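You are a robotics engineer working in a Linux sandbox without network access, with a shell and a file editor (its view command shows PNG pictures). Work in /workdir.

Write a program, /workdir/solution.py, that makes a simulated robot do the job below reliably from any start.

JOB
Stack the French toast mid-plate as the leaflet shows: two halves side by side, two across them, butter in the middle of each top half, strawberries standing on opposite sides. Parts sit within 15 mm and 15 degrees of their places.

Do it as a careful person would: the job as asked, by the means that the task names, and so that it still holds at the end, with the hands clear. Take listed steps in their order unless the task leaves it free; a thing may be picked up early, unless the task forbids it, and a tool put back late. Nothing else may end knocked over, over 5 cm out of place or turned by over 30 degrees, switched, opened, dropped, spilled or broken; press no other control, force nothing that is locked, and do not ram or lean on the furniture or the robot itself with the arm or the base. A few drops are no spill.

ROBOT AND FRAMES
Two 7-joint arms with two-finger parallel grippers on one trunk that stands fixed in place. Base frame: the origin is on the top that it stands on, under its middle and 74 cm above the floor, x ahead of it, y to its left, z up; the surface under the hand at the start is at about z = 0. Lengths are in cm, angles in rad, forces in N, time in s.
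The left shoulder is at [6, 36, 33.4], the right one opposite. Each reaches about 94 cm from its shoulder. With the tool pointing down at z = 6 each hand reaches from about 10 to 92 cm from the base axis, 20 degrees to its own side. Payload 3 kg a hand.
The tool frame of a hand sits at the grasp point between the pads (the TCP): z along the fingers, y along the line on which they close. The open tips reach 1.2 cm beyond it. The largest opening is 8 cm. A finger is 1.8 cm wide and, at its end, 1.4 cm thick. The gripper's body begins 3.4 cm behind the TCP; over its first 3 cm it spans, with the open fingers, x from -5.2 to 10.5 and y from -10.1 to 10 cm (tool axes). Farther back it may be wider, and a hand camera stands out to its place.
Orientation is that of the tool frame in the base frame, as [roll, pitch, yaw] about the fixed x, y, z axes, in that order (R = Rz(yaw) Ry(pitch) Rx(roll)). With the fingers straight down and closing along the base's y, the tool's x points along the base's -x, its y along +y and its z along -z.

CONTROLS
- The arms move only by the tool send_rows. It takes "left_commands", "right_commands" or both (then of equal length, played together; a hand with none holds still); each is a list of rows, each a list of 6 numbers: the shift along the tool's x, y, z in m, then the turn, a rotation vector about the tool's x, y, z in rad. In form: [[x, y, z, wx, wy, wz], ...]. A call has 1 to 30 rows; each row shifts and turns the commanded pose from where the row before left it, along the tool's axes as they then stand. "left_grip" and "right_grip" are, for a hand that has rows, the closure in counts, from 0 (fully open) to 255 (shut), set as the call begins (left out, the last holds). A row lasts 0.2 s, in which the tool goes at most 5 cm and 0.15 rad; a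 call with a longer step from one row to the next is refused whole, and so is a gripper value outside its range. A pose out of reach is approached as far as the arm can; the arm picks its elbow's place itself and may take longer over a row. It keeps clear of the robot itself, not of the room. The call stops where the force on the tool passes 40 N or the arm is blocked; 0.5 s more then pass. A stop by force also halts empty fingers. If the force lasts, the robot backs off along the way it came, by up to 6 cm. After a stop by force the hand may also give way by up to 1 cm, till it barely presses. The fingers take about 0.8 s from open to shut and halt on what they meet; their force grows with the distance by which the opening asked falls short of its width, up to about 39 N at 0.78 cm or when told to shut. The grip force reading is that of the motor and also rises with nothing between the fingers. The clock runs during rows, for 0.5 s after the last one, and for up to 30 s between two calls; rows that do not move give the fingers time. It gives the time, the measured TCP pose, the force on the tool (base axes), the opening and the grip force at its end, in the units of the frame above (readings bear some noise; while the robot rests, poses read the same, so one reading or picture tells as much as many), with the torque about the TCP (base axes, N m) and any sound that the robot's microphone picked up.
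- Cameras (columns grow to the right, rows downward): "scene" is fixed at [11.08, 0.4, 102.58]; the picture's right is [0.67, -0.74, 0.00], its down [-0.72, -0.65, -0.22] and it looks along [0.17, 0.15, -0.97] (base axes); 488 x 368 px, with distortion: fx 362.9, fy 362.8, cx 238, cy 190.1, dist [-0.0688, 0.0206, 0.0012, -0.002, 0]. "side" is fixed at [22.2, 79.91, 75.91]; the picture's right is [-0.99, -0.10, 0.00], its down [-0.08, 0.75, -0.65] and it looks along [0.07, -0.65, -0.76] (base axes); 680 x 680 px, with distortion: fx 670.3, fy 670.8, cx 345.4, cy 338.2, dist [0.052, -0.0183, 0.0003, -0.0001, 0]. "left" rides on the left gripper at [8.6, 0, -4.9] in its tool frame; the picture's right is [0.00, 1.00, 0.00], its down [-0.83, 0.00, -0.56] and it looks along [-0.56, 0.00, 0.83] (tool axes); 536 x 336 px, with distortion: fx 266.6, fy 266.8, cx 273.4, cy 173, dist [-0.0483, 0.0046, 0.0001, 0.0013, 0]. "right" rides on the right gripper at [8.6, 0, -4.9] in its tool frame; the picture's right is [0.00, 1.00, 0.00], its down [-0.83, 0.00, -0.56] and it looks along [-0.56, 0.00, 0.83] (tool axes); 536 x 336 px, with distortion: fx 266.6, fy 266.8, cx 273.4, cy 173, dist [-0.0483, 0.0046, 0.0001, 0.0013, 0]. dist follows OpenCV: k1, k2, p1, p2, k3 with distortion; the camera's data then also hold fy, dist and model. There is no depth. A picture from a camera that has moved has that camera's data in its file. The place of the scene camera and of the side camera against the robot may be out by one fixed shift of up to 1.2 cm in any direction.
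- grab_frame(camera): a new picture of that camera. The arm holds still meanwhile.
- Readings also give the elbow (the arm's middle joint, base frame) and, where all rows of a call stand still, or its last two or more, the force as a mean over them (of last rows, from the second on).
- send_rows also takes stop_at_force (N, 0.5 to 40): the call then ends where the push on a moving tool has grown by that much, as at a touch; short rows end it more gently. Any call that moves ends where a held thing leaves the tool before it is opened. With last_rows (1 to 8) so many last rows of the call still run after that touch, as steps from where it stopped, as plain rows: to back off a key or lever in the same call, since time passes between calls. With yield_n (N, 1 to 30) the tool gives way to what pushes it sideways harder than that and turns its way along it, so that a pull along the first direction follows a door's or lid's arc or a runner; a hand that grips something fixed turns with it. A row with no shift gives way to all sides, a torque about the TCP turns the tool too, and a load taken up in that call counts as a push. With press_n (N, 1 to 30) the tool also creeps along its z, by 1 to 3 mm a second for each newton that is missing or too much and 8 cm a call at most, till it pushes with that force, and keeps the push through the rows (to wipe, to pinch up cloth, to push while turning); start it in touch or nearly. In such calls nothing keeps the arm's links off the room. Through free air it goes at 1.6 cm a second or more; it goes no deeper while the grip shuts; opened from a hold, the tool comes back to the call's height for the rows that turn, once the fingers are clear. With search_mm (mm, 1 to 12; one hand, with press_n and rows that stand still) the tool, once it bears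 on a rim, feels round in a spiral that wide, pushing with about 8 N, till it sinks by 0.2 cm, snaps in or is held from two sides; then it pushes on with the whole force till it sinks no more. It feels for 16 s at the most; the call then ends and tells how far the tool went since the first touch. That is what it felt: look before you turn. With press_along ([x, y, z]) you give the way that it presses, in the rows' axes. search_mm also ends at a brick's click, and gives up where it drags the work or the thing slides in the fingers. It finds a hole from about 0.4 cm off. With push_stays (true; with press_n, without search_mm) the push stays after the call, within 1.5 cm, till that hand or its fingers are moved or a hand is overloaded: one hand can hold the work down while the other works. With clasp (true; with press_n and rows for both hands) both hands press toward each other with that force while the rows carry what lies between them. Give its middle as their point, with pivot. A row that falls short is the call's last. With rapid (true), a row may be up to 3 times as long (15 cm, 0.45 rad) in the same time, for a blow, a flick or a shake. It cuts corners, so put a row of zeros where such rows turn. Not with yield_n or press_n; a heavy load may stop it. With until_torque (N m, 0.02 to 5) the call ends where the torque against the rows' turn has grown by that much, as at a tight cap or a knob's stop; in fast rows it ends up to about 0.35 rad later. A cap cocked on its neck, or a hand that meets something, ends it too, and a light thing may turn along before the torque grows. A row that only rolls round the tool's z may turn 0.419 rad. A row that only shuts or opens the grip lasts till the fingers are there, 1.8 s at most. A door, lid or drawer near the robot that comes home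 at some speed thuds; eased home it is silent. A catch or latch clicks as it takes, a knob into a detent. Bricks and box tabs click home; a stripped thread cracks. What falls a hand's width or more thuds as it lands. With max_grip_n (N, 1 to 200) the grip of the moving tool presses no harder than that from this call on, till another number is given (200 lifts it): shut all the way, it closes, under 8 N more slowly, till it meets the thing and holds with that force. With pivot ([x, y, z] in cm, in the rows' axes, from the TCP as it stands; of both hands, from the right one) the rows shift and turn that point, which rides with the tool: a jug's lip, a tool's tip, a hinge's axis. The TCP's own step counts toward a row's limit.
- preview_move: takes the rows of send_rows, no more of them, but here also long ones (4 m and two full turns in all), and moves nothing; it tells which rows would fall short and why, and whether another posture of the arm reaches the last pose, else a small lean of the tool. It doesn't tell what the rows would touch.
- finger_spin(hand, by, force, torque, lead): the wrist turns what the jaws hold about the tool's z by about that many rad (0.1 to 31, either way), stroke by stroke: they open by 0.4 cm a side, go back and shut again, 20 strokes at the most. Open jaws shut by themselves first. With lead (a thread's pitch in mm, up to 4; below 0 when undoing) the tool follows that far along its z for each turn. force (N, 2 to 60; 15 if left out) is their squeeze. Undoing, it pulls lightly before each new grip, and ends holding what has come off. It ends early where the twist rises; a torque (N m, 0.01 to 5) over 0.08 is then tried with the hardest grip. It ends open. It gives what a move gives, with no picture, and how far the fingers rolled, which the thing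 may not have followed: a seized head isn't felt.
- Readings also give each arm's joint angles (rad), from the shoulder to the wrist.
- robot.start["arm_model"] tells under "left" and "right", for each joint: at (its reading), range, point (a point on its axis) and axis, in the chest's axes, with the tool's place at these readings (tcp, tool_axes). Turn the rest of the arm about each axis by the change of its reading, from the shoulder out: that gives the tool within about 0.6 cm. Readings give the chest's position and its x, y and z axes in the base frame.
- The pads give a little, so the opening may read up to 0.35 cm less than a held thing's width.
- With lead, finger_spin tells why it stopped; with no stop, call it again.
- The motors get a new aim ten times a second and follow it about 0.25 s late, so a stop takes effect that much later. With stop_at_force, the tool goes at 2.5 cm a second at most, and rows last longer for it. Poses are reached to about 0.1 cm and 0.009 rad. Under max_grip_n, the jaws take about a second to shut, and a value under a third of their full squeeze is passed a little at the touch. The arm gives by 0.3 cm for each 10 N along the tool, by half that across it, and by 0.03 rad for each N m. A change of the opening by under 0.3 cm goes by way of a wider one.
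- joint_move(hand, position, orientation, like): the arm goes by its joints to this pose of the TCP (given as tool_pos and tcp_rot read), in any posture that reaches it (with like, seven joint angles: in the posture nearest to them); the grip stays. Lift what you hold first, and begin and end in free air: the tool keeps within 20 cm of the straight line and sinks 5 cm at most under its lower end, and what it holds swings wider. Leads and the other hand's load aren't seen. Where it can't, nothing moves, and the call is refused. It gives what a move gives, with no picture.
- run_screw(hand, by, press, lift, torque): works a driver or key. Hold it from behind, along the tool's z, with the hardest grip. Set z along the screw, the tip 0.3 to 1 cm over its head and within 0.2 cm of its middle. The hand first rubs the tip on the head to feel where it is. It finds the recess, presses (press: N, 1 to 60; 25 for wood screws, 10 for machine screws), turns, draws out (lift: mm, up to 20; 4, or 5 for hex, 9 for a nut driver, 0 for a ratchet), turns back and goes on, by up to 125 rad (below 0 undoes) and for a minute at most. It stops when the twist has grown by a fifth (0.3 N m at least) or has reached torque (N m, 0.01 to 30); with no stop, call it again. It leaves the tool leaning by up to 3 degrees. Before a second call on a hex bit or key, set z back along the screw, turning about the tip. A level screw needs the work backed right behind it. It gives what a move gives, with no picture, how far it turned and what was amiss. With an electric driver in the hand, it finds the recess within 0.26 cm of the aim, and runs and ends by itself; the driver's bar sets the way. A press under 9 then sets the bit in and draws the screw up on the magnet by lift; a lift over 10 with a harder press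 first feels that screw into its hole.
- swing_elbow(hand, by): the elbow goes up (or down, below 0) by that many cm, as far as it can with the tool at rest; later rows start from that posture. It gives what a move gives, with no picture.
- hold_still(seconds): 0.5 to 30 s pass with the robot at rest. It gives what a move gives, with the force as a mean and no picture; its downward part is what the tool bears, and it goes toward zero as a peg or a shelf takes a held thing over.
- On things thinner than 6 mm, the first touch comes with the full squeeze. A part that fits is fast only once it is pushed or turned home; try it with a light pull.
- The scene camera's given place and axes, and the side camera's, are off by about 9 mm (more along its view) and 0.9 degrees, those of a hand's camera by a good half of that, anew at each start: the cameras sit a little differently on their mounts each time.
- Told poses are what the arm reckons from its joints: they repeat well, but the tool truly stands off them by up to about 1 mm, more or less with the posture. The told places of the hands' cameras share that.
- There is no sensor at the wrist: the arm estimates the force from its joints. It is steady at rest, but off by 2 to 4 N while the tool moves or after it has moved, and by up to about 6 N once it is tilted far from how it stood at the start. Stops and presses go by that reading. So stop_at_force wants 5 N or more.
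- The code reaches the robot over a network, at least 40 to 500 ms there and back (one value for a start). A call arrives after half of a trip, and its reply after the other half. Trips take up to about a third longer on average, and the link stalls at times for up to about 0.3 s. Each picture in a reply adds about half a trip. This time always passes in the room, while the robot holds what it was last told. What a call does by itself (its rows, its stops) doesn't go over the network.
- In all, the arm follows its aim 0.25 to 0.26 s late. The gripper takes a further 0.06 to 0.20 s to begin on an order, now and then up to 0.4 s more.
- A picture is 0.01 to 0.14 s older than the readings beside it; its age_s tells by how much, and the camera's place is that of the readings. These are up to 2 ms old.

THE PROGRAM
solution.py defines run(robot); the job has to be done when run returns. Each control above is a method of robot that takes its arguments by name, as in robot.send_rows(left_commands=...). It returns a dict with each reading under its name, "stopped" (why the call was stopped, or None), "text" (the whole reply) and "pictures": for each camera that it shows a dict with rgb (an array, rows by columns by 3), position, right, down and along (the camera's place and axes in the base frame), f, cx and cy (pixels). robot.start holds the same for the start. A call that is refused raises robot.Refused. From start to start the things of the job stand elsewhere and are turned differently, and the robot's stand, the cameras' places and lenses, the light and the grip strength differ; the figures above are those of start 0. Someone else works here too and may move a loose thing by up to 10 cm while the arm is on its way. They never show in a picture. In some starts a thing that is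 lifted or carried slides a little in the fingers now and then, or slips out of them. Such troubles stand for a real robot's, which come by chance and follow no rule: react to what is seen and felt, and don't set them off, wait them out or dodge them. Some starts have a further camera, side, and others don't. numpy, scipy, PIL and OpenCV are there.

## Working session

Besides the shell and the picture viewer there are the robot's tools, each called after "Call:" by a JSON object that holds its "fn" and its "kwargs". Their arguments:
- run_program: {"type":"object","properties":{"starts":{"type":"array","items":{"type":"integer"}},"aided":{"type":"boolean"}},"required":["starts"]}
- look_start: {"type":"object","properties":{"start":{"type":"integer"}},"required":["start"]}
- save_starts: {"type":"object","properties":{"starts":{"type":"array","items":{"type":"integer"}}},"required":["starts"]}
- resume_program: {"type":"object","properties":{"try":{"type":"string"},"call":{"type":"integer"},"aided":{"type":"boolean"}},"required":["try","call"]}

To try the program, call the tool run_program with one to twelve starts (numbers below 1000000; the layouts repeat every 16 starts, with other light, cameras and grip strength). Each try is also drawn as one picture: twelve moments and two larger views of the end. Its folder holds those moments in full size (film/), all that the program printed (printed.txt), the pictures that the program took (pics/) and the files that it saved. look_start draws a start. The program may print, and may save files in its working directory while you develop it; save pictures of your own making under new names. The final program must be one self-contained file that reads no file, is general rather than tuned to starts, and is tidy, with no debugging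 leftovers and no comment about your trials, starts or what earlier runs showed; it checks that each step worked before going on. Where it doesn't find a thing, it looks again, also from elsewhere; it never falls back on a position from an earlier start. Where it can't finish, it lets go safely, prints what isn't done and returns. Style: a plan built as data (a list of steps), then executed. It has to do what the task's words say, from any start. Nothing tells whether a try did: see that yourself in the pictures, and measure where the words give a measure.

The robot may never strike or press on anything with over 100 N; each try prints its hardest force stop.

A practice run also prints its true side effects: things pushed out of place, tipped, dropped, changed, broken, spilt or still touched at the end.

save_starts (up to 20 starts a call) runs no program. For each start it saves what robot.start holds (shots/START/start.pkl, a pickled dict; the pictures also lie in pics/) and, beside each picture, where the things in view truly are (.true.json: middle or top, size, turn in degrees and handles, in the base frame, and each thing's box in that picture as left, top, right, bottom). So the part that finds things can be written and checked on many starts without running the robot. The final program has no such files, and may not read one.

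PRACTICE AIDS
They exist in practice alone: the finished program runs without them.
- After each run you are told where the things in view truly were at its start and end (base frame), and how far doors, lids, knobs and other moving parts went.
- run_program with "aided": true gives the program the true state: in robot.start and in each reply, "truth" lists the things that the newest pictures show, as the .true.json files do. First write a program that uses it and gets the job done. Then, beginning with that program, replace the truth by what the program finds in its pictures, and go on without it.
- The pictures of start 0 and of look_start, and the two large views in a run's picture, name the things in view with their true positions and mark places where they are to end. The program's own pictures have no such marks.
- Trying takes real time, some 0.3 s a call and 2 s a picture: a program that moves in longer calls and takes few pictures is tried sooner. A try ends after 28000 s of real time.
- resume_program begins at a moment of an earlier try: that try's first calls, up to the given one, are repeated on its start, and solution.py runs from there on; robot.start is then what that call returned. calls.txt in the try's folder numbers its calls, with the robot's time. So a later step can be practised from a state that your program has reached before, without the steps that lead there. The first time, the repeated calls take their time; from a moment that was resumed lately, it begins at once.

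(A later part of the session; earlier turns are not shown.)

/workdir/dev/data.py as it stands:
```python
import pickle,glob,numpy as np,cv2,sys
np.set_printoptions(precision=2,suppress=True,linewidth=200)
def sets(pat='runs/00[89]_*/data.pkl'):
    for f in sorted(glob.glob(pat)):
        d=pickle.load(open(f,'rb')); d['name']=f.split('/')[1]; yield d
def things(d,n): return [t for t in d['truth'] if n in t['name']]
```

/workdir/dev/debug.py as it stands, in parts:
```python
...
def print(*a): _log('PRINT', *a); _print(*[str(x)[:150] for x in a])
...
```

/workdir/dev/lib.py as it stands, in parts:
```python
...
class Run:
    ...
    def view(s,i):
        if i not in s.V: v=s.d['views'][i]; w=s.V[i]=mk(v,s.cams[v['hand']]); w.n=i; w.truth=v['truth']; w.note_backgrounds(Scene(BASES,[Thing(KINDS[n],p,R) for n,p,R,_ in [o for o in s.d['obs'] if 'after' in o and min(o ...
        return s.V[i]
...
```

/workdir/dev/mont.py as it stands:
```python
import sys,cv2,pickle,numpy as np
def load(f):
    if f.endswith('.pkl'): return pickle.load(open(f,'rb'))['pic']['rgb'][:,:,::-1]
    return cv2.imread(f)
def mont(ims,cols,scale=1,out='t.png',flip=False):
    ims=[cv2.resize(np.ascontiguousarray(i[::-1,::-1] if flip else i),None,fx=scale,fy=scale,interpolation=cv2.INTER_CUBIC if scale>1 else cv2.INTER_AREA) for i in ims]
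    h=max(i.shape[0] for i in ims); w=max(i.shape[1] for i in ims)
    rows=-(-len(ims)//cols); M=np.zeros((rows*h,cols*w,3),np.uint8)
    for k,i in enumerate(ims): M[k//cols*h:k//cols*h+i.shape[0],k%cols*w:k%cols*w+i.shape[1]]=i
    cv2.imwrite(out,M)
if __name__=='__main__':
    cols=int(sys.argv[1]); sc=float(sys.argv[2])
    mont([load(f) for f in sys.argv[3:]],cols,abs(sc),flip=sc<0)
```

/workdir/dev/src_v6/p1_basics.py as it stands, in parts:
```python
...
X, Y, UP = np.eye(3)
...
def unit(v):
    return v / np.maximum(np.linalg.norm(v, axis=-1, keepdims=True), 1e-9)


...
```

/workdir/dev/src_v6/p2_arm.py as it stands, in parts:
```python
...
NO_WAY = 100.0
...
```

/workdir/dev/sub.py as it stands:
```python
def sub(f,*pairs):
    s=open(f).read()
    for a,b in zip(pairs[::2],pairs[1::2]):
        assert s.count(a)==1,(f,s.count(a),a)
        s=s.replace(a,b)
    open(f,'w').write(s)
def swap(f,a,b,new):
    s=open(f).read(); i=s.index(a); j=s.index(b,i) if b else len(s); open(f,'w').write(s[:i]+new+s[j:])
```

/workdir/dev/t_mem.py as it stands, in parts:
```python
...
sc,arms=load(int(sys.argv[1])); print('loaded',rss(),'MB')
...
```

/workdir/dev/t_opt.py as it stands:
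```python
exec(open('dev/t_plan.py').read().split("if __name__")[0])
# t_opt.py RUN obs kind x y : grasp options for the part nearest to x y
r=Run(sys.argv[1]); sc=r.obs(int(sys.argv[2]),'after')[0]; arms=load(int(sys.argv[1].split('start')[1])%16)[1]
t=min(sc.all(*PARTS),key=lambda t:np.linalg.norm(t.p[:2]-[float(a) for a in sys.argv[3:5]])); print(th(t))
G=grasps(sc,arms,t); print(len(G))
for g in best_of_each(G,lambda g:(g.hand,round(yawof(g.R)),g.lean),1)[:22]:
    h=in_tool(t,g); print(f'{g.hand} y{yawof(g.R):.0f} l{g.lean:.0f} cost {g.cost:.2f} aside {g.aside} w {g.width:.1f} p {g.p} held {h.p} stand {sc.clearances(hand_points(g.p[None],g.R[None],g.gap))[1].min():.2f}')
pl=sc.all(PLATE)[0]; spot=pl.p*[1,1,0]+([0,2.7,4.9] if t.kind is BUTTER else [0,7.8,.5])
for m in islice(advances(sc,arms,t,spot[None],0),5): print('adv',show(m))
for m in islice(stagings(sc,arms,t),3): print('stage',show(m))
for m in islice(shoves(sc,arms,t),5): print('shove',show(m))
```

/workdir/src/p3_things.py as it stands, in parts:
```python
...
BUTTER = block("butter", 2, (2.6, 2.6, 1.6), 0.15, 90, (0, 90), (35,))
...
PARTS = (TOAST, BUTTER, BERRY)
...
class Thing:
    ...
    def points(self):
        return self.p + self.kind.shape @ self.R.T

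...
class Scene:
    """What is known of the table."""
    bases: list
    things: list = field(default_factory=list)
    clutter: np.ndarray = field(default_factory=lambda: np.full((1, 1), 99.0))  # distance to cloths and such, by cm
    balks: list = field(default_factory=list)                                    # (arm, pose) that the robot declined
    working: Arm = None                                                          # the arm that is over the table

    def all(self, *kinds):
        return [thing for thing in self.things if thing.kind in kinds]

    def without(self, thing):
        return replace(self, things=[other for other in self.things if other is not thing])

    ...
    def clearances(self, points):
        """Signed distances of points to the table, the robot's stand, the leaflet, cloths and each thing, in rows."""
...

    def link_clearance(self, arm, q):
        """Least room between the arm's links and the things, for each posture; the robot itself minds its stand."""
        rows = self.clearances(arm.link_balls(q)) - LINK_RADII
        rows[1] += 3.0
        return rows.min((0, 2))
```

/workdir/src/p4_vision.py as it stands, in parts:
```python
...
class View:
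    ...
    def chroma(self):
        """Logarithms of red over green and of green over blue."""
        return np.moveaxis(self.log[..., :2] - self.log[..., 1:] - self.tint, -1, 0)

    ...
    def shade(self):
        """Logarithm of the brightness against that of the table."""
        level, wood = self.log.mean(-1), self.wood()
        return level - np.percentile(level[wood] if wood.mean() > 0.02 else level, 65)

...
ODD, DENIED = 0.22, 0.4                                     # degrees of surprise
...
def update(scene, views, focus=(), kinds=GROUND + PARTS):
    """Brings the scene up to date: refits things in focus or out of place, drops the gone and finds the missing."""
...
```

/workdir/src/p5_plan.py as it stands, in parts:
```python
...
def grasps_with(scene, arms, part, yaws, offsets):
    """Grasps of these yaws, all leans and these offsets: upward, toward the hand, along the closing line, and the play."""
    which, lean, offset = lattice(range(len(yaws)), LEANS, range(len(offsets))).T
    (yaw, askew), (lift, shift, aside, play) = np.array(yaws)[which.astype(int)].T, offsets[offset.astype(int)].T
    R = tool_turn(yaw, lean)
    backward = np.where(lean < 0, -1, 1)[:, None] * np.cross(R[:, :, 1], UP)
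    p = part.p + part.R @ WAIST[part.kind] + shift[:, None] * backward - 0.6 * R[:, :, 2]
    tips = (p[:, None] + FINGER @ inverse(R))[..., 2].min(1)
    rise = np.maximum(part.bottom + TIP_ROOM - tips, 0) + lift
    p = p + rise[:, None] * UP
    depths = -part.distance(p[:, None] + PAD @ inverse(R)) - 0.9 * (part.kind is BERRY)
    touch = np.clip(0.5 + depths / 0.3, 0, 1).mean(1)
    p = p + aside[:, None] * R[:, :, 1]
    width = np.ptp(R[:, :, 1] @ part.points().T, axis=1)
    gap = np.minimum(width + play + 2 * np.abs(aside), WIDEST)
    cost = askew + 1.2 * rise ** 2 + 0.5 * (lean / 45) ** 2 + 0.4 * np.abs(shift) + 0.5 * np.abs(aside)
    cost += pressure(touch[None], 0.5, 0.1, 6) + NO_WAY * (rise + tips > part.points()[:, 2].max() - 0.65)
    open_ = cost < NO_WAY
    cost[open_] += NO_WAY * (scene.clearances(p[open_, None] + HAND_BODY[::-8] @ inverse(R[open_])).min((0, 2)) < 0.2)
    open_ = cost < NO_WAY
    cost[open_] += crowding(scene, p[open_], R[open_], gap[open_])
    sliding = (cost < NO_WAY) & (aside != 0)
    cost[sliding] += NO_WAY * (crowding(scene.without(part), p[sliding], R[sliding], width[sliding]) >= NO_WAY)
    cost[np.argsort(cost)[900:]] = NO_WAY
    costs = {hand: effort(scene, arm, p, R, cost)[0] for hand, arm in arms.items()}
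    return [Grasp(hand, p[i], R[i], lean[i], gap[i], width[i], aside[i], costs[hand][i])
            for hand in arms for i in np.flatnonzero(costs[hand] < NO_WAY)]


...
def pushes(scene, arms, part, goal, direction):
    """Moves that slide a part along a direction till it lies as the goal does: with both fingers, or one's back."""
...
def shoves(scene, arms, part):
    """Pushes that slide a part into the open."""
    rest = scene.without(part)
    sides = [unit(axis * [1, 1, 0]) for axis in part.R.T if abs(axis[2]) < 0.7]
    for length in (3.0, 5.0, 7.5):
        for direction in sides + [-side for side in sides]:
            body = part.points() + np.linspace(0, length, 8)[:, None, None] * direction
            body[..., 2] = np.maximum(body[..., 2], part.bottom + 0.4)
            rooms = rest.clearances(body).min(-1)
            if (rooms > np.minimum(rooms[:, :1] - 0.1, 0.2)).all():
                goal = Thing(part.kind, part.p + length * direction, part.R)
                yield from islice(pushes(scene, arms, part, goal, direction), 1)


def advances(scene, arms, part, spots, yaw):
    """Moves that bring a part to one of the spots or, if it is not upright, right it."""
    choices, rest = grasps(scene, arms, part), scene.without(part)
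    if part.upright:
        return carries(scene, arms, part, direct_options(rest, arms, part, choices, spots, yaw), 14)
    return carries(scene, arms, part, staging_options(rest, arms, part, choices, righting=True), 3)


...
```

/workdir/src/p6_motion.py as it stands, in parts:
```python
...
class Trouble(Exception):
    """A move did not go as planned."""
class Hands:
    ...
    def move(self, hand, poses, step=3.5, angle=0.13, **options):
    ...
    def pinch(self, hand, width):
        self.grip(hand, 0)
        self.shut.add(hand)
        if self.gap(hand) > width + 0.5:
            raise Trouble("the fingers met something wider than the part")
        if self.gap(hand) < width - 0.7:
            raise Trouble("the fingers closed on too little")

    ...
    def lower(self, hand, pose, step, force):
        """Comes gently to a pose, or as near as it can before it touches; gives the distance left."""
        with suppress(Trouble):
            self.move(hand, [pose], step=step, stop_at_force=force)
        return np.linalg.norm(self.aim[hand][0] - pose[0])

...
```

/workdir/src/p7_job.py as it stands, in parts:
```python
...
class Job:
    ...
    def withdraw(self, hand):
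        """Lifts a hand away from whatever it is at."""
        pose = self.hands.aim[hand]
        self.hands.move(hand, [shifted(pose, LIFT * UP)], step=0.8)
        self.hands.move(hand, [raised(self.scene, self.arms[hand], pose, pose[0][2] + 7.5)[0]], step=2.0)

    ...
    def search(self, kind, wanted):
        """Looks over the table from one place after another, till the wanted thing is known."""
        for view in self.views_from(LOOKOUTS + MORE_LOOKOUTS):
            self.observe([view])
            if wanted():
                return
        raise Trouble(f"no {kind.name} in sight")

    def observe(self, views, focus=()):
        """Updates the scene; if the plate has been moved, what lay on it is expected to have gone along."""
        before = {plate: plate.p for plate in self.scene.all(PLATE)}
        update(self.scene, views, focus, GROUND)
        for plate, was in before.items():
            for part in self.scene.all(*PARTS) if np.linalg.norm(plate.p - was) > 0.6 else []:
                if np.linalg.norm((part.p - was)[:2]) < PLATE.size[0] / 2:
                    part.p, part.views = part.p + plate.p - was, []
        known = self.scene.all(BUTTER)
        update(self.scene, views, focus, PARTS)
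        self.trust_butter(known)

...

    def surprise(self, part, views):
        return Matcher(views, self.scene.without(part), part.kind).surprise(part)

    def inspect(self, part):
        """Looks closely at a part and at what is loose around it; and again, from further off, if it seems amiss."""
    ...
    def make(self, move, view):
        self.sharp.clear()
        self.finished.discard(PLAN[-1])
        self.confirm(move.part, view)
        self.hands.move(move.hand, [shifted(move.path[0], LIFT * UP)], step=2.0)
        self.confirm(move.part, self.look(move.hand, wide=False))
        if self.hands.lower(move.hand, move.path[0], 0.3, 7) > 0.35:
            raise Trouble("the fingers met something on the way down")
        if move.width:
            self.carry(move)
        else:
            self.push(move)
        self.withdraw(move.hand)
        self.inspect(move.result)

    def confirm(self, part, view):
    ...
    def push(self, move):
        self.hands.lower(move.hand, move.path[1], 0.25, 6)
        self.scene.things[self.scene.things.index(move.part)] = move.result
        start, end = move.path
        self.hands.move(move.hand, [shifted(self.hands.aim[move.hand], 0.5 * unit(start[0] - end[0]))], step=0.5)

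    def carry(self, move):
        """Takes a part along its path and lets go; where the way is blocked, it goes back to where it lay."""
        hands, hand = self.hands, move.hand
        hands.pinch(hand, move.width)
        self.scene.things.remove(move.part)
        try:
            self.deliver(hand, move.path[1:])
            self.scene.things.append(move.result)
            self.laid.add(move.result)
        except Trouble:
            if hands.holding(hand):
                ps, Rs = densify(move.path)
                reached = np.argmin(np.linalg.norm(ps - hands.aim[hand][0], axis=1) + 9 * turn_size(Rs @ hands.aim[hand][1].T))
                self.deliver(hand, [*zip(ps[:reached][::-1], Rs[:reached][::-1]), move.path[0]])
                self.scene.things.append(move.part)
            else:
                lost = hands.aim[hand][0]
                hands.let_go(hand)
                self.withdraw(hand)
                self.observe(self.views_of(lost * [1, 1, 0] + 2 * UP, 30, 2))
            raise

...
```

View /workdir/t.png

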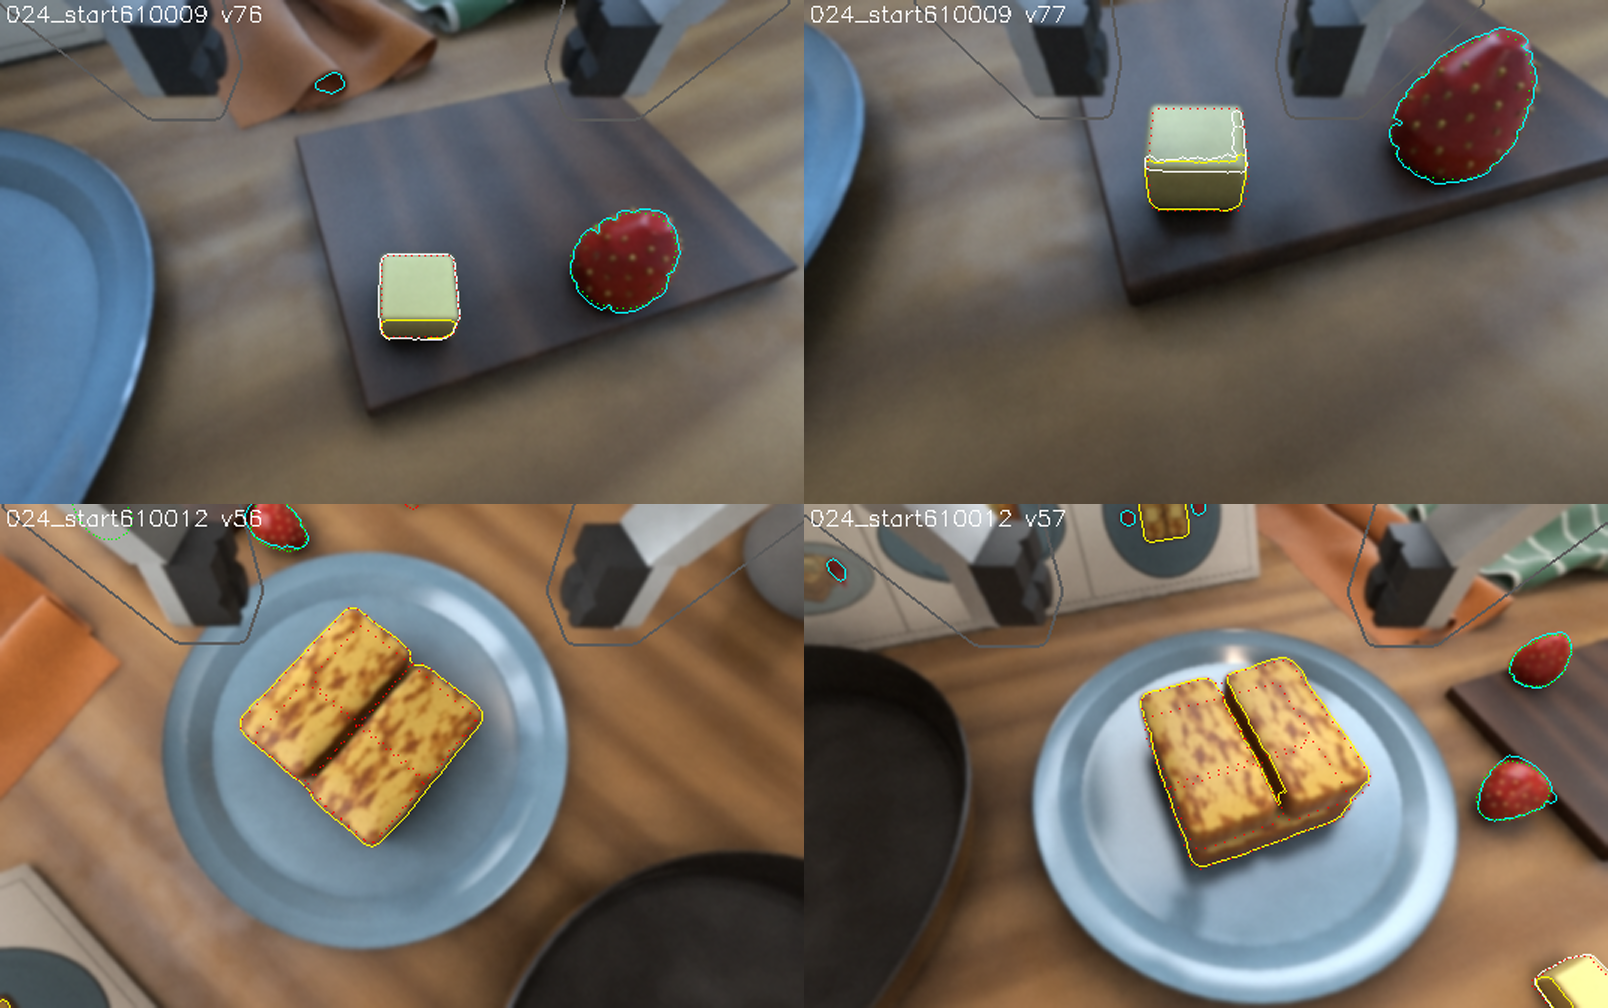

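```bash
cd /workdir && python3 - <<'E'
import glob,re,numpy as np
D={}
for f in sorted(glob.glob('runs/019_*/log.txt')+glob.glob('runs/02*/log.txt')):
    for l in open(f):
        m=re.search(r'obs (\d+) (fit|NEW|DENIED|GONE) (\w+) +\[(.*?)\].* d (\S+)',l)
        if m:
            z=float(m[4].split()[2]); d=float(m[5])
            if m[2]!='GONE': D.setdefault((m[3],m[2],z>3.3),[]).append(d)
            if m[2]=='fit' and d>.42 or (m[2] in('GONE','DENIED') and (z>3.3 or m[3] in('plate','pan','board'))): print(f[5:-8],l.strip()[:110])
for k,v in sorted(D.items()): print(k,len(v),np.percentile(v,[50,90,99,100]).round(2))
E
python3 - <<'E'
exec(open('/workdir/dev/lib.py').read())
r=Run('024_start610009'); w=r.view(77); red,green=w.chroma(); sh=w.shade()
for name,(x,y) in dict(top=(1190,130),side=(1195,190)).items():
    u=(535-int((x-804)/1.5),335-int(y/1.5)); print(name,red[u[1],u[0]],green[u[1],u[0]],sh[u[1],u[0]])
E
```

```text
019_start7 obs 29 fit toast  [30.54  2.06  3.8 ] yaw 1 tilt 0 d 0.43  ERR [0.04 0.16 0.  ] dyaw 1 ttilt 0 moved 0.12
020_start102 obs 22 DENIED pan [35.48 28.77  2.15] yaw -127 tilt 0 d 0.43 moved 0.11
020_start102 obs 24 DENIED board [ 26.16 -28.06   0.6 ] yaw 180 tilt 0 d 0.37 moved 0.09
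020_start108 obs 41 fit butter [ 31.72 -13.9    5.7 ] yaw 80 tilt 0 d 0.48 moved 0.21
020_start108 obs 47 DENIED butter [ 31.61 -13.67   5.7 ] yaw -3 tilt 0 d 0.40 moved 0.04
020_start108 obs 57 DENIED butter [ 31.65 -18.81   5.7 ] yaw -1 tilt 0 d 0.36 moved 0.03
020_start108 obs 59 fit butter [ 31.62 -13.71   5.7 ] yaw -2 tilt 0 d 0.45 moved 0.05
020_start97 obs 14 DENIED board [ 26.22 -22.96   0.6 ] yaw -0 tilt 0 d 0.29 moved 0.03
021_start100 obs 22 DENIED pan [35.59 33.75  2.15] yaw 1 tilt 0 d 0.46 moved 0.32
021_start101 obs 33 fit toast  [31.34 18.69  3.8 ] yaw -0 tilt 0 d 0.43 moved 0.16
021_start103 obs 18 DENIED pan [35.16 33.66  2.15] yaw -26 tilt 0 d 0.43 moved 0.17
022_start20009 obs 33 fit toast  [32.19  2.99  3.8 ] yaw -0 tilt 0 d 0.43 moved 0.08
022_start345606 obs 37 GONE butter [31.97 -4.13  5.7 ] yaw -0 tilt 0 d 0.00
022_start345606 obs 45 GONE butter [31.97 -4.13  5.7 ] yaw -0 tilt 0 d 0.00
022_start345606 obs 57 GONE butter [31.62 -0.89  6.2 ] yaw 138 tilt 90 d 0.21
022_start345606 obs 57 GONE butter [28.47 -5.72  6.2 ] yaw 166 tilt 90 d 0.35
022_start345606 obs 65 GONE butter [28.56 -5.63  6.2 ] yaw 160 tilt 90 d 0.30
022_start345606 obs 69 GONE butter [31.97 -4.13  5.7 ] yaw 0 tilt 0 d 0.00
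022_start345606 obs 75 fit butter [31.98 -4.13  6.57] yaw 94 tilt 53 d 0.48 moved 0.87
022_start345606 obs 77 GONE butter [31.98 -4.13  6.57] yaw 94 tilt 53 d 0.48
022_start40013 obs 6 DENIED pan [35.33 13.85  2.15] yaw 53 tilt 0 d 0.35 moved 0.08
022_start40013 obs 13 GONE butter [ 34.97 -18.81   3.5 ] yaw 16 tilt 0 d 0.45
022_start40013 obs 21 GONE butter [ 28.68 -19.17   3.7 ] yaw 9 tilt 0 d 0.41
022_start40013 obs 27 GONE butter [ 25.2 -12.2   4.2] yaw 20 tilt 90 d 0.44
022_start40013 obs 35 fit toast  [ 31.46 -13.47   3.8 ] yaw 0 tilt 0 d 0.43 moved 0.02
022_start456011 obs 18 DENIED pan [35.62 33.75  2.15] yaw 4 tilt 0 d 0.40 moved 0.22
022_start70415 obs 2 DENIED pan [35.16 43.8   2.15] yaw 2 tilt 0 d 0.44 moved 0.15
022_start70415 obs 22 DENIED pan [35.41 43.89  2.15] yaw 66 tilt 0 d 0.49 moved 0.27
022_start91204 obs 2 DENIED pan [35.2  33.79  2.15] yaw 64 tilt 0 d 0.46 moved 0.22
023_start345606 obs 8 DENIED pan [35.53 28.89  2.15] yaw 11 tilt 0 d 0.40 moved 0.17
023_start500001 obs 41 fit toast  [30.41  6.82  3.8 ] yaw 0 tilt 0 d 0.43 moved 0.05
023_start500012 obs 33 fit toast  [ 31.76 -13.5    3.8 ] yaw -0 tilt 0 d 0.43 moved 0.08
024_start610012 obs 33 fit toast  [ 31.9  -14.02   3.8 ] yaw 1 tilt 0 d 0.47 moved 0.28
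('board', 'DENIED', False) 2 [0.33 0.36 0.37 0.37]
('board', 'NEW', False) 49 [0.2  0.25 0.3  0.3 ]
('board', 'fit', False) 242 [0.24 0.3  0.37 0.39]
('butter', 'DENIED', False) 1 [0.35 0.35 0.35 0.35]
('butter', 'DENIED', True) 2 [0.38 0.4  0.4  0.4 ]
('butter', 'NEW', False) 103 [0.22 0.33 0.42 0.49]
('butter', 'NEW', True) 8 [0.32 0.45 0.45 0.45]
('butter', 'fit', False) 152 [0.14 0.24 0.34 0.35]
('butter', 'fit', True) 190 [0.15 0.23 0.45 0.48]
('pan', 'DENIED', False) 9 [0.43 0.47 0.49 0.49]
('pan', 'NEW', False) 49 [0.3  0.38 0.43 0.44]
('pan', 'fit', False) 48 [0.25 0.31 0.34 0.34]
('plate', 'NEW', False) 49 [0.26 0.36 0.44 0.45]
('plate', 'fit', False) 46 [0.04 0.06 0.07 0.07]
('strawb', 'NEW', False) 103 [0.16 0.23 0.29 0.3 ]
('strawb', 'fit', False) 374 [0.21 0.3  0.37 0.4 ]
('toast', 'DENIED', False) 2 [0.18 0.2  0.2  0.2 ]
('toast', 'NEW', False) 208 [0.26 0.34 0.42 0.47]
('toast', 'fit', False) 613 [0.15 0.21 0.32 0.39]
('toast', 'fit', True) 294 [0.33 0.4  0.43 0.47]
top 0.09651427422567746 0.26626043498708696 0.6821203
side 0.24172549401327512 0.6122053164262959 -0.36025476
```

```bash
cd /workdir && python3 - <<'E'
exec(open('dev/sub.py').read())
swap('src/p7_job.py','        known = self.scene.all(BUTTER)\n','    def surprise(self, part, views)','''        known = self.scene.all(*PARTS)
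        update(self.scene, views, focus, PARTS)
        self.trust_stack(known)

    def trust_stack(self, known):
        """A part laid on the toast is hard to make out there, so it counts as gone only once it turns up nearby."""
        for part in known:
            now = self.scene.all(part.kind)
            strays = [other for other in now if other not in known and np.linalg.norm(other.p - part.p) < 14]
            if part in self.laid and part.on_toast and part not in now and not strays and len(now) < part.kind.count:
                self.scene.things.append(part)

''')
sub('src/p7_job.py',
'''            self.laid.add(move.result)
        except''','''        except''',
'''        if self.hands.lower(move.hand, move.path[0], 0.3, 7) > 0.35:
            raise Trouble("the fingers met something on the way down")
        if move.width:
            self.carry(move)
        else:
            self.push(move)
        self.withdraw(move.hand)
        self.inspect(move.result)
''','''        self.engage(move)
        if move.width:
            self.carry(move)
        else:
            self.push(move)
        self.laid.add(move.result)
        self.withdraw(move.hand)
        self.inspect(move.result)

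    def engage(self, move):
        """Lowers the fingers to the part and, for a carry, closes them; if that fails, the next try will differ."""
        try:
            if self.hands.lower(move.hand, move.path[0], 0.3, 7) > 0.35:
                raise Trouble("the fingers met something on the way down")
            if move.width:
                self.hands.pinch(move.hand, move.width)
        except Trouble:
            self.scene.balks.append((self.arms[move.hand], move.path[0]))
            raise
''',
'''        hands.pinch(hand, move.width)
        self.scene.things.remove''','''        self.scene.things.remove''',
'''        """Takes a part along its path''','''        """Takes the held part along its path''')
sub('src/p3_things.py',
'''    def link_clearance(self''','''    def lets_slide(self, part, shifts):
        """For each shift along its floor, whether a part then stays clear of all else, or no nearer than it is now."""
        body = part.points() + np.vstack([0 * UP, shifts])[:, None]
        body[..., 2] = np.maximum(body[..., 2], part.bottom + 0.4)
        rooms = self.without(part).clearances(body).min(-1)
        return (rooms[:, 1:] > np.minimum(rooms[:, :1] - 0.1, 0.2)).all(0)

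    def link_clearance(self''',
"# (arm, pose) that the robot declined","# (arm, pose) that did not work")
swap('src/p5_plan.py','''    rest = scene.without(part)
    sides = [unit''','def advances(','''    sides = [unit(axis * [1, 1, 0]) for axis in part.R.T if abs(axis[2]) < 0.7]
    for length in (3.0, 5.0, 7.5):
        for direction in sides + [-side for side in sides]:
            if scene.lets_slide(part, np.linspace(0, length, 8)[:, None] * direction).all():
                goal = Thing(part.kind, part.p + length * direction, part.R)
                yield from islice(pushes(scene, arms, part, goal, direction), 1)


''')
sub('src/p5_plan.py','''width[sliding]) >= NO_WAY)
''','''width[sliding]) >= NO_WAY)
    cost[sliding] += 2.0 * ~scene.lets_slide(part, aside[sliding, None] * R[sliding, :, 1])
''')
E
./build.sh debug; python3 dev/t_opt.py 023_start500012 33 17.3 -51 | head -16;  python3 dev/t_plan.py 9 12 13 | cut -c1-190; python3 dev/t_mem.py 12
```

```text
1819 lines
butter [ 17.32 -50.95   0.8 ] yaw 49 tilt 0 d 0.00
565
right y-131 l45 cost 2.72 aside 2.2 w 2.6 p [ 18.71 -52.71   1.73] held [-0.36 -0.    0.96] stand 2.00
right y-131 l39 cost 2.84 aside 2.2 w 2.6 p [ 18.74 -52.67   1.75] held [-0.3   0.    0.98] stand 1.72
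right y-131 l50 cost 2.98 aside 0.0 w 2.6 p [ 16.69 -51.69   1.71] held [-0.07 -0.    1.33] stand 0.74
right y49 l-16 cost 3.20 aside -2.2 w 2.6 p [ 18.88 -52.51   1.82] held [0.12 0.   1.03] stand 0.82
right y4 l39 cost 3.41 aside 0.0 w 3.6 p [ 17.69 -50.92   1.75] held [-0.3   0.    0.98] stand 2.83
right y4 l32 cost 3.55 aside 0.0 w 3.6 p [ 17.64 -50.93   1.74] held [-0.23 -0.    0.97] stand 2.35
right y49 l-8 cost 3.57 aside -2.2 w 2.6 p [ 18.82 -52.58   1.73] held [-0.12  0.    0.96] stand 0.65
right y-131 l8 cost 3.60 aside 2.2 w 2.6 p [ 18.93 -52.45   1.73] held [-0.05  0.    0.94] stand 0.61
right y-131 l54 cost 3.71 aside 0.0 w 2.6 p [ 16.67 -51.71   1.85] held [-0.27  0.    1.42] stand 0.90
right y-131 l32 cost 3.80 aside 2.2 w 2.6 p [ 18.67 -52.76   1.74] held [-0.09 -0.    1.06] stand 1.48
right y49 l24 cost 3.96 aside -2.2 w 2.6 p [ 19.26 -52.07   1.88] held [-0.06 -0.    1.16] stand 0.35
right y-131 l-24 cost 4.12 aside 2.2 w 2.6 p [ 19.14 -52.2    1.88] held [0.22 0.   1.09] stand 0.34
right y49 l-30 cost 4.13 aside -2.2 w 2.6 p [ 18.68 -52.74   1.91] held [0.15 0.   1.2 ] stand 1.39
right y49 l-34 cost 4.17 aside -2.2 w 2.6 p [ 18.77 -52.64   1.92] held [ 0.35 -0.    1.11] stand 1.49
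9 5 strawb [ 21.93 -27.69   3.  ] 0 left yaw 180 lean 0 gap 4.9/3.2 z 2.8 -> [ 24.5 -20.5   3. ] yaw 180 lean 0 h 6.0 n 6 12.0s
9 5 butter [ 16.56 -32.83   1.3 ] 90 left yaw 179 lean -30 gap 8.0/2.6 z 2.3 -> [ 32. -22.   2.] yaw 60 lean 45 h 7.5 n 19 2.3s
12 4 butter [ 17.4 -50.9   0.8] 0 right yaw -134 lean 45 gap 8.0/2.6 z 1.7 -> [ 31.81 -18.97   5.7 ] yaw 90 lean 45 h 11.0 n 14 4.6s
12 5 butter [ 14.87 -26.8    0.8 ] 0 right yaw 92 lean 50 gap 3.6/2.6 z 1.7 -> [ 31.81 -13.57   5.7 ] yaw 90 lean 50 h 11.0 n 6 2.0s
12 7 strawb [ 24.48 -30.94   1.41] 108 right yaw 75 lean 39 gap 5.1/3.4 z 2.1 -> [ 32.   -59.5    1.41] yaw 0 lean 39 h 6.0 n 6 5.2s
12 7 strawb [ 32.   -59.5    1.41] 108 right yaw -150 lean -34 gap 4.9/3.2 z 2.2 -> [ 30.5 -49.    3. ] yaw -120 lean 58 h 7.5 n 21 2.4s
13 3 toast  [19.48  7.41  1.1 ] 0 left yaw -143 lean 8 gap 0.0/0.0 z 1.8 -> [16.45 11.39  1.1 ] yaw -143 lean 8 h 1.8 n 2 3.5s
13 4 butter [ 15.6  -53.85   0.8 ] 0 right yaw -91 lean 32 gap 4.3/2.6 z 1.7 -> [ 31.2  -18.76   5.7 ] yaw 90 lean 32 h 11.0 n 14 0.5s
13 5 butter [ 17.55 -49.29   1.26] 30 right yaw 7 lean 39 gap 4.3/2.6 z 2.5 -> [ 27.5 -62.5   0.8] yaw -30 lean 50 h 7.5 n 6 1.3s
13 7 strawb [ 22.67 -55.56   1.41] 108 right yaw 101 lean -30 gap 4.9/3.2 z 2.2 -> [ 30.5 -49.    3. ] yaw -120 lean 58 h 7.5 n 19 1.7s
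loaded 87 MB
butter [ 14.87 -26.8    0.8 ] 273 3.96 184 MB 1.2s
butter [ 17.4 -50.9   0.8] 605 2.75 205 MB 3.1s
strawberry [ 32.08 -40.29   3.  ] 716 0.74 205 MB 0.7s
strawberry [ 24.48 -30.94   1.41] 24 1.62 205 MB 0.1s
```

```bash
cd /workdir && python3 - <<'E'
exec(open('dev/sub.py').read())
swap('src/p3_things.py','    def lets_slide(','    def link_clearance(self','''    def lets_slide(self, part, shift):
        """Whether a part could slide so far along its floor and keep clear of all else, or no nearer than it is now."""
        body = part.points() + np.linspace(0, 1, 8)[:, None, None] * shift
        body[..., 2] = np.maximum(body[..., 2], part.bottom + 0.4)
        rooms = self.without(part).clearances(body).min(-1)
        return (rooms > np.minimum(rooms[:, :1] - 0.1, 0.2)).all()

''')
sub('src/p5_plan.py','np.linspace(0, length, 8)[:, None] * direction).all():','length * direction):',
'''    cost[sliding] += 2.0 * ~scene.lets_slide(part, aside[sliding, None] * R[sliding, :, 1])
''','''    slides, slide = np.unique((aside[:, None] * R[:, :, 1]).round(2), axis=0, return_inverse=True)
    cost += np.array([0.0 if scene.lets_slide(part, shift) else 2.0 for shift in slides])[slide.ravel()]
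''')
E
./build.sh debug; python3 dev/t_opt.py 023_start500012 33 17.3 -51 | head -9;  python3 dev/t_plan.py | cut -c1-190
```

```text
1820 lines
butter [ 17.32 -50.95   0.8 ] yaw 49 tilt 0 d 0.00
579
right y-131 l50 cost 2.98 aside 0.0 w 2.6 p [ 16.69 -51.69   1.71] held [-0.07 -0.    1.33] stand 0.74
right y-131 l45 cost 3.02 aside 0.0 w 2.6 p [ 16.71 -51.66   1.73] held [-0.   -0.    1.32] stand 0.48
right y4 l39 cost 3.41 aside 0.0 w 3.6 p [ 17.69 -50.92   1.75] held [-0.3   0.    0.98] stand 2.83
right y4 l32 cost 3.55 aside 0.0 w 3.6 p [ 17.64 -50.93   1.74] held [-0.23 -0.    0.97] stand 2.35
right y-131 l54 cost 3.71 aside 0.0 w 2.6 p [ 16.67 -51.71   1.85] held [-0.27  0.    1.42] stand 0.90
right y-131 l39 cost 4.28 aside 0.0 w 2.6 p [ 16.52 -51.88   1.75] held [0.36 0.   1.51] stand 0.33
right y4 l45 cost 5.13 aside 0.0 w 3.6 p [ 17.74 -50.92   2.13] held [-0.64  0.    1.24] stand 3.21
0 7 strawb [ 19.58 -25.19   1.41] 108 right yaw 90 lean 39 gap 4.9/3.2 z 2.1 -> [ 30.5  -13.     2.61] yaw 90 lean 39 h 6.0 n 6 6.2s
0 7 strawb [ 30.5  -13.     2.61] 108 left yaw 90 lean -30 gap 4.9/3.2 z 3.4 -> [ 27.5 -16.    3. ] yaw 0 lean 58 h 9.0 n 22 3.7s
1 5 butter [ 23.14 -12.97   1.65] 41 left yaw -86 lean -16 gap 4.3/2.6 z 2.6 -> [ 24.5 -17.5   2. ] yaw -60 lean 16 h 6.0 n 6 3.3s
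3 5 butter [18.43 -8.71  1.74] 33 left yaw 139 lean 0 gap 4.9/3.2 z 2.7 -> [24.5 -7.   2. ] yaw 150 lean -24 h 6.0 n 6 3.6s
3 7 strawb [ 24.09 -25.35   1.41] 108 left yaw -89 lean 0 gap 4.9/3.2 z 2.3 -> [ 29.   -17.5    2.61] yaw -90 lean 0 h 7.5 n 6 8.3s
3 7 strawb [ 29.   -17.5    2.61] 108 left yaw 90 lean -38 gap 4.9/3.2 z 3.3 -> [ 29. -16.   3.] yaw 0 lean 54 h 9.0 n 22 4.2s
4 7 strawb [ 16.23 -18.64   1.41] 108 left yaw 179 lean -8 gap 4.9/3.2 z 2.2 -> [ 27.5  -17.5    2.61] yaw 180 lean -8 h 7.5 n 6 4.5s
4 7 strawb [ 27.5  -17.5    2.61] 108 left yaw 180 lean 50 gap 4.9/3.2 z 3.2 -> [ 26.  -17.5   3. ] yaw -150 lean -38 h 6.0 n 6 2.1s
6 5 butter [ 32.18 -39.58   1.3 ] 90 right yaw -84 lean 39 gap 4.3/2.6 z 2.2 -> [ 36.5 -44.5   0.8] yaw 90 lean -30 h 6.0 n 6 2.3s
7 7 strawb [ 22.93 -36.     1.41] 108 left yaw 51 lean 32 gap 5.1/3.4 z 2.2 -> [ 24.5  -17.5    2.61] yaw -30 lean 32 h 6.0 n 6 4.3s
7 7 strawb [ 24.5  -17.5    2.61] 108 left yaw 180 lean 50 gap 4.9/3.2 z 3.2 -> [ 24.5 -17.5   3. ] yaw 150 lean -38 h 6.0 n 6 2.3s
8 7 strawb [17.49  0.07  1.41] 108 left yaw -66 lean 16 gap 4.9/3.2 z 2.2 -> [20.   -1.    1.41] yaw -60 lean 16 h 6.0 n 6 3.6s
8 7 strawb [20.   -1.    1.41] 108 right yaw -60 lean -30 gap 4.9/3.2 z 2.2 -> [24.5 -7.   3. ] yaw 120 lean 58 h 9.0 n 6 1.1s
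9 5 strawb [ 21.93 -27.69   3.  ] 0 left yaw 180 lean 0 gap 4.9/3.2 z 2.8 -> [ 24.5 -20.5   3. ] yaw 180 lean 0 h 6.0 n 6 8.5s
9 5 butter [ 16.56 -32.83   1.3 ] 90 left yaw 179 lean -30 gap 8.0/2.6 z 2.3 -> [ 32. -22.   2.] yaw 60 lean 45 h 7.5 n 19 1.6s
12 4 butter [ 17.4 -50.9   0.8] 0 right yaw 1 lean 39 gap 5.3/3.6 z 1.7 -> [ 31.81 -18.97   5.7 ] yaw -45 lean 39 h 11.0 n 6 3.3s
12 5 butter [ 14.87 -26.8    0.8 ] 0 right yaw 92 lean 50 gap 3.6/2.6 z 1.7 -> [ 31.81 -13.57   5.7 ] yaw 90 lean 50 h 11.0 n 6 1.3s
12 7 strawb [ 24.48 -30.94   1.41] 108 right yaw 75 lean 39 gap 5.1/3.4 z 2.1 -> [ 32.   -59.5    1.41] yaw 0 lean 39 h 6.0 n 6 3.3s
12 7 strawb [ 32.   -59.5    1.41] 108 right yaw -150 lean -34 gap 4.9/3.2 z 2.2 -> [ 30.5 -49.    3. ] yaw -120 lean 58 h 7.5 n 21 1.7s
13 3 toast  [19.48  7.41  1.1 ] 0 left yaw -143 lean 8 gap 0.0/0.0 z 1.8 -> [16.45 11.39  1.1 ] yaw -143 lean 8 h 1.8 n 2 2.8s
13 4 butter [ 15.6  -53.85   0.8 ] 0 right yaw -91 lean 32 gap 4.3/2.6 z 1.7 -> [ 31.2  -18.76   5.7 ] yaw 90 lean 32 h 11.0 n 14 0.4s
13 5 butter [ 17.55 -49.29   1.26] 30 right yaw 7 lean 39 gap 4.3/2.6 z 2.5 -> [ 27.5 -62.5   0.8] yaw -30 lean 50 h 7.5 n 6 1.5s
13 7 strawb [ 22.67 -55.56   1.41] 108 right yaw 101 lean -30 gap 4.9/3.2 z 2.2 -> [ 30.5 -49.    3. ] yaw -120 lean 58 h 7.5 n 19 1.3s
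14 7 strawb [ 14.   -16.79   1.8 ] 0 right yaw -90 lean -30 gap 4.2/3.2 z 1.7 -> [29.64 24.23  2.3 ] yaw -109 lean -30 h 11.0 n 6 1.5s
15 5 butter [ 22.27 -22.81   1.48] 37 left yaw 98 lean 24 gap 4.3/2.6 z 2.4 -> [ 29. -16.   2.] yaw -30 lean 45 h 6.0 n 21 3.5s
```

```bash
cd /workdir && cat build.sh && printf '\nSQUEEZE = 30.0\n' > dev/x_hard.py && ./build.sh debug x_hard && tail -2 solution.py
```

```text
#!/bin/bash
cd /workdir
python3 - "$@" <<'P'
import glob,sys
s='\n\n\n'.join(open(f).read().strip('\n') for f in sorted(glob.glob('src/p[1-7]_*.py')))+'\n'
for extra in sys.argv[1:]: s+=open(f'dev/{extra}.py').read()
compile(s,'solution.py','exec'); open('solution.py','w').write(s); print(len(s.split('\n')),'lines')
P
1822 lines

SQUEEZE = 30.0
```

Call:
{"fn": "run_program", "kwargs": {"starts": [2], "aided": true}}

```text
start 2: the program ran to its end; ended at 967 s after 587 calls; force stops 0; side effects: ft butter0 broken; ft butter1 broken; picture: runs/025_start2/film.png
truly, at the start (base frame, cm): breakfast plate middle [32.6, 14.4, 1.1], turned -93.0 degrees; french toast half middle [36.5, 50.7, 1.6], turned -133.0 degrees; french toast half middle [34.3, 37.1, 1.6], turned -134.0 degrees; butter piece middle [15.2, 9.8, 0.8], turned 113.0 degrees; hulled strawberry middle [18.9, -24.7, 1.8], turned 88.0 degrees; french toast half middle [28.6, 42.8, 1.6], turned -136.0 degrees; french toast half middle [42.2, 45.0, 1.6], turned -137.0 degrees; butter piece middle [13.6, -9.0, 0.8], turned 129.0 degrees; hulled strawberry middle [20.3, -17.4, 3.0], turned 176.0 degrees; serving leaflet middle [63.0, 26.7, 13.3], turned -89.0 degrees; large skillet middle [41.3, 49.9, 3.6], turned -135.0 degrees; orange napkin middle [52.0, -8.6,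 0.7], its own corners [[38.8, -12.5, 0.1], [64.5, -13.5, 0.1], [65.1, -0.2, 0.1], [38.9, -2.7, 0.1]], 46% lying open; garnish board middle [26.5, -15.8, 0.6], turned -16.0 degrees
truly, at the end (base frame, cm): breakfast plate middle [32.6, 14.4, 1.1], turned -93.0 degrees; french toast half middle [35.2, 14.5, 1.6], turned -90.0 degrees; french toast half middle [32.8, 11.5, 3.8], turned 180.0 degrees; butter piece middle [32.5, 11.5, 5.7], turned 90.0 degrees; hulled strawberry middle [18.9, -24.7, 1.8], turned 88.0 degrees; french toast half middle [32.6, 16.9, 3.8], turned -180.0 degrees; french toast half middle [29.8, 14.4, 1.6], turned -90.0 degrees; butter piece middle [23.0, -2.5, 0.8], turned 120.0 degrees; hulled strawberry middle [20.3, -17.4, 3.0], turned 176.0 degrees; folded yellow t-shirt middle [41.5, -65.5, 3.1], turned -89.0 degrees; folded yellow t-shirt middle [42.5, -65.0, 1.0], turned -91.0 degrees; teal t-shirt middle [13.9, -65.9, 3.3], its own corners (two of the hem, then the upper outer ends) [[18.4, -65.3, 0.3], [14.3, -64.6, 0.1], [9.2, -58.7, 0.1], [15.8, -76.1, 0.1]], the middle of its top edge [8.5, -67.3, 0.7], 21% lying open; large skillet middle [41.3, 49.9, 3.6], turned -135.0 degrees
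Setback in the step 'lay butter on the left top half': the fingers closed on too little
Setback in the step 'lay butter on the left top half': the fingers closed on too little
Not done: lay butter on the left top half; stand a strawberry on the right; stand a strawberry on the left; check the finished plate
```

```bash
cd /workdir && awk '/STEP lay butter on the right/{f=1} f' runs/025_start2/log.txt | grep -E "CARRY|PUSH|obs |STEP|TROUBLE|_grip': 255|preview" | cut -c1-215 | head -90
```

```text
STEP lay butter on the right top half 0 cpu 46 wall 280
  obs 35 fit butter [15.17  9.68  0.8 ] yaw 23 tilt 0 d 0.11  ERR [-0.03 -0.12 -0.  ] dyaw -0 ttilt 0 moved 0.06
   # 281 t435 send_ r 1 {'right_grip': 255} [15.17  9.65  1.85] y-157 l0 F [-1.   0.4  1. ] gap 1.99 sq 22.0 
  CARRY right butter [15.17  9.68  0.8 ] y-157 l0 gap 4.3/2.60 -> [32.5  11.53  5.7 ] y180 l0 tcp [15.17  9.68  1.85] [32.5  11.53  6.83]
  obs 37 fit butter [32.51 11.15  5.7 ] yaw -2 tilt 0 d 0.34  ERR [ 0.01 -0.35 -0.  ] dyaw -2 ttilt 0 moved 0.38
STEP lay butter on the left top half 0 cpu 51 wall 323
  obs 39 fit butter [13.61 -9.11  0.8 ] yaw 39 tilt 0 d 0.12  ERR [ 0.01 -0.11  0.  ] dyaw 0 ttilt 0 moved 0.07
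   # 309 t478 send_ r 1 {'right_grip': 255} [13.59 -9.04  1.58] y129 l8 F [-2.   0.8  1.5] gap 1.79 sq 22.0 
  TROUBLE the fingers closed on too little
STEP lay butter on the left top half 1 cpu 53 wall 344
  obs 41 fit butter [13.6  -9.12  1.3 ] yaw 136 tilt 90 d 0.40  ERR [ 0.   -0.12  0.5 ] dyaw 7 ttilt 0 moved 0.50
   # 336 t524 send_ r 1 {'right_grip': 255} [13.95 -8.78  2.2 ] y45 l50 F [-1.7 -1.1 -0.6] gap 1.87 sq 22.2 
  TROUBLE the fingers closed on too little
STEP lay butter on the left top half 2 cpu 59 wall 379
  obs 43 GONE butter [13.6  -9.12  1.3 ] yaw 136 tilt 90 d 0.40  ERR [0.1  0.18 0.5 ] dyaw -0 ttilt 0
STEP lay butter on the left top half 3 cpu 62 wall 403
  obs 47 NEW butter [13.59 -9.2   1.68] yaw -141 tilt 90 d 0.34  ERR [0.09 0.1  0.88] dyaw -7 ttilt 0 
  obs 49 GONE butter [13.59 -9.2   1.68] yaw -141 tilt 90 d 0.34  ERR [0.09 0.1  0.88] dyaw -7 ttilt 0
STEP lay butter on the left top half 4 cpu 66 wall 431
  obs 53 NEW butter [13.73 -9.11  1.8 ] yaw 38 tilt 72 d 0.39  ERR [0.23 0.19 1.  ] dyaw -8 ttilt 0 
  obs 55 GONE butter [13.73 -9.11  1.8 ] yaw 38 tilt 72 d 0.39  ERR [0.23 0.19 1.  ] dyaw -8 ttilt 0
STEP lay butter on the left top half 5 cpu 70 wall 457
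  obs 59 NEW butter [13.72 -9.05  1.8 ] yaw 41 tilt 72 d 0.36  ERR [0.22 0.25 1.  ] dyaw -5 ttilt 0 
  obs 61 GONE butter [13.72 -9.05  1.8 ] yaw 41 tilt 72 d 0.36  ERR [0.22 0.25 1.  ] dyaw -5 ttilt 0
STEP lay butter on the left top half 6 cpu 74 wall 483
  obs 65 NEW butter [13.68 -9.12  1.8 ] yaw -106 tilt 106 d 0.38  ERR [0.18 0.18 1.  ] dyaw 28 ttilt 0 
  obs 67 GONE butter [13.68 -9.12  1.8 ] yaw -106 tilt 106 d 0.38  ERR [0.18 0.18 1.  ] dyaw 28 ttilt 0
STEP lay butter on the left top half 7 cpu 77 wall 508
  obs 71 NEW butter [13.61 -9.14  1.69] yaw -139 tilt 90 d 0.34  ERR [0.11 0.16 0.89] dyaw -5 ttilt 0 
  obs 73 GONE butter [13.61 -9.14  1.69] yaw -139 tilt 90 d 0.34  ERR [0.11 0.16 0.89] dyaw -5 ttilt 0
STEP lay butter on the left top half 8 cpu 81 wall 533
  obs 77 NEW butter [13.69 -9.09  1.81] yaw 41 tilt 72 d 0.36  ERR [0.19 0.21 1.01] dyaw -5 ttilt 0 
  obs 79 GONE butter [13.69 -9.09  1.81] yaw 41 tilt 72 d 0.36  ERR [0.19 0.21 1.01] dyaw -5 ttilt 0
STEP lay butter on the left top half 9 cpu 85 wall 557
  obs 83 NEW butter [13.57 -9.13  1.69] yaw 38 tilt 89 d 0.35  ERR [0.07 0.17 0.89] dyaw -8 ttilt 0 
  obs 85 GONE butter [13.57 -9.13  1.69] yaw 38 tilt 89 d 0.35  ERR [0.07 0.17 0.89] dyaw -8 ttilt 0
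STEP lay butter on the left top half 10 cpu 89 wall 581
  obs 89 NEW butter [13.57 -9.13  1.68] yaw 39 tilt 90 d 0.35  ERR [0.07 0.17 0.88] dyaw -7 ttilt 0 
  obs 91 fit butter [13.32 -9.32  1.3 ] yaw 141 tilt 90 d 0.49  ERR [-0.18 -0.02  0.5 ] dyaw 5 ttilt 0 moved 0.49
   # 516 t846 send_ l 1 {'left_grip': 255} [13.5  -9.46  2.26] y-40 l24 F [-2.4 -1.9  2.1] gap 1.72 sq 22.1 
  CARRY left butter [13.32 -9.32  1.3 ] y-39 l24 gap 3.3/1.60 -> [23.  -2.5  1.3] y-60 l24 tcp [13.51 -9.47  2.25] [23.12 -2.71  2.33]
  obs 92 fit board [ 26.31 -15.99   0.6 ] yaw 164 tilt 0 d 0.24  ERR [-0.19 -0.19 -0.  ] dyaw 0 ttilt 0 moved 0.03
  obs 93 GONE butter [23.  -2.5  1.3] yaw 120 tilt 90 d 0.00  ERR [0.  0.  0.5] dyaw -0 ttilt 0
STEP lay butter on the left top half 11 cpu 106 wall 653
  obs 97 NEW butter [23.08 -2.42  1.3 ] yaw 31 tilt 90 d 0.37  ERR [0.08 0.08 0.5 ] dyaw 1 ttilt 0 
  obs 98 fit board [ 26.29 -16.03   0.6 ] yaw 164 tilt 0 d 0.29  ERR [-0.21 -0.23  0.  ] dyaw 0 ttilt 0 moved 0.04
  obs 99 GONE butter [23.08 -2.42  1.3 ] yaw 31 tilt 90 d 0.37  ERR [0.08 0.08 0.5 ] dyaw 1 ttilt 0
STEP lay butter on the left top half 12 cpu 111 wall 678
  obs 103 NEW butter [22.94 -2.45  1.3 ] yaw -157 tilt 90 d 0.37  ERR [-0.06  0.05  0.5 ] dyaw -7 ttilt 0 
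  obs 104 fit board [ 26.29 -15.98   0.6 ] yaw -16 tilt 0 d 0.30  ERR [-0.21 -0.18  0.  ] dyaw 0 ttilt 0 moved 0.04
  obs 105 NEW butter [ 40.77 -33.93   0.8 ] yaw 85 tilt 0 d 0.46  ERR [ 17.77 -31.43  -0.  ] dyaw -35 ttilt 0 
  obs 105 GONE butter [22.94 -2.45  1.3 ] yaw -157 tilt 90 d 0.37  ERR [-0.06  0.05  0.5 ] dyaw -7 ttilt 0
STEP lay butter on the left top half 13 cpu 117 wall 704
  obs 107 GONE butter [ 40.77 -33.93   0.8 ] yaw 85 tilt 0 d 0.46  ERR [ 17.77 -31.43  -0.  ] dyaw -35 ttilt 0
STEP lay butter on the left top half 14 cpu 121 wall 721
```

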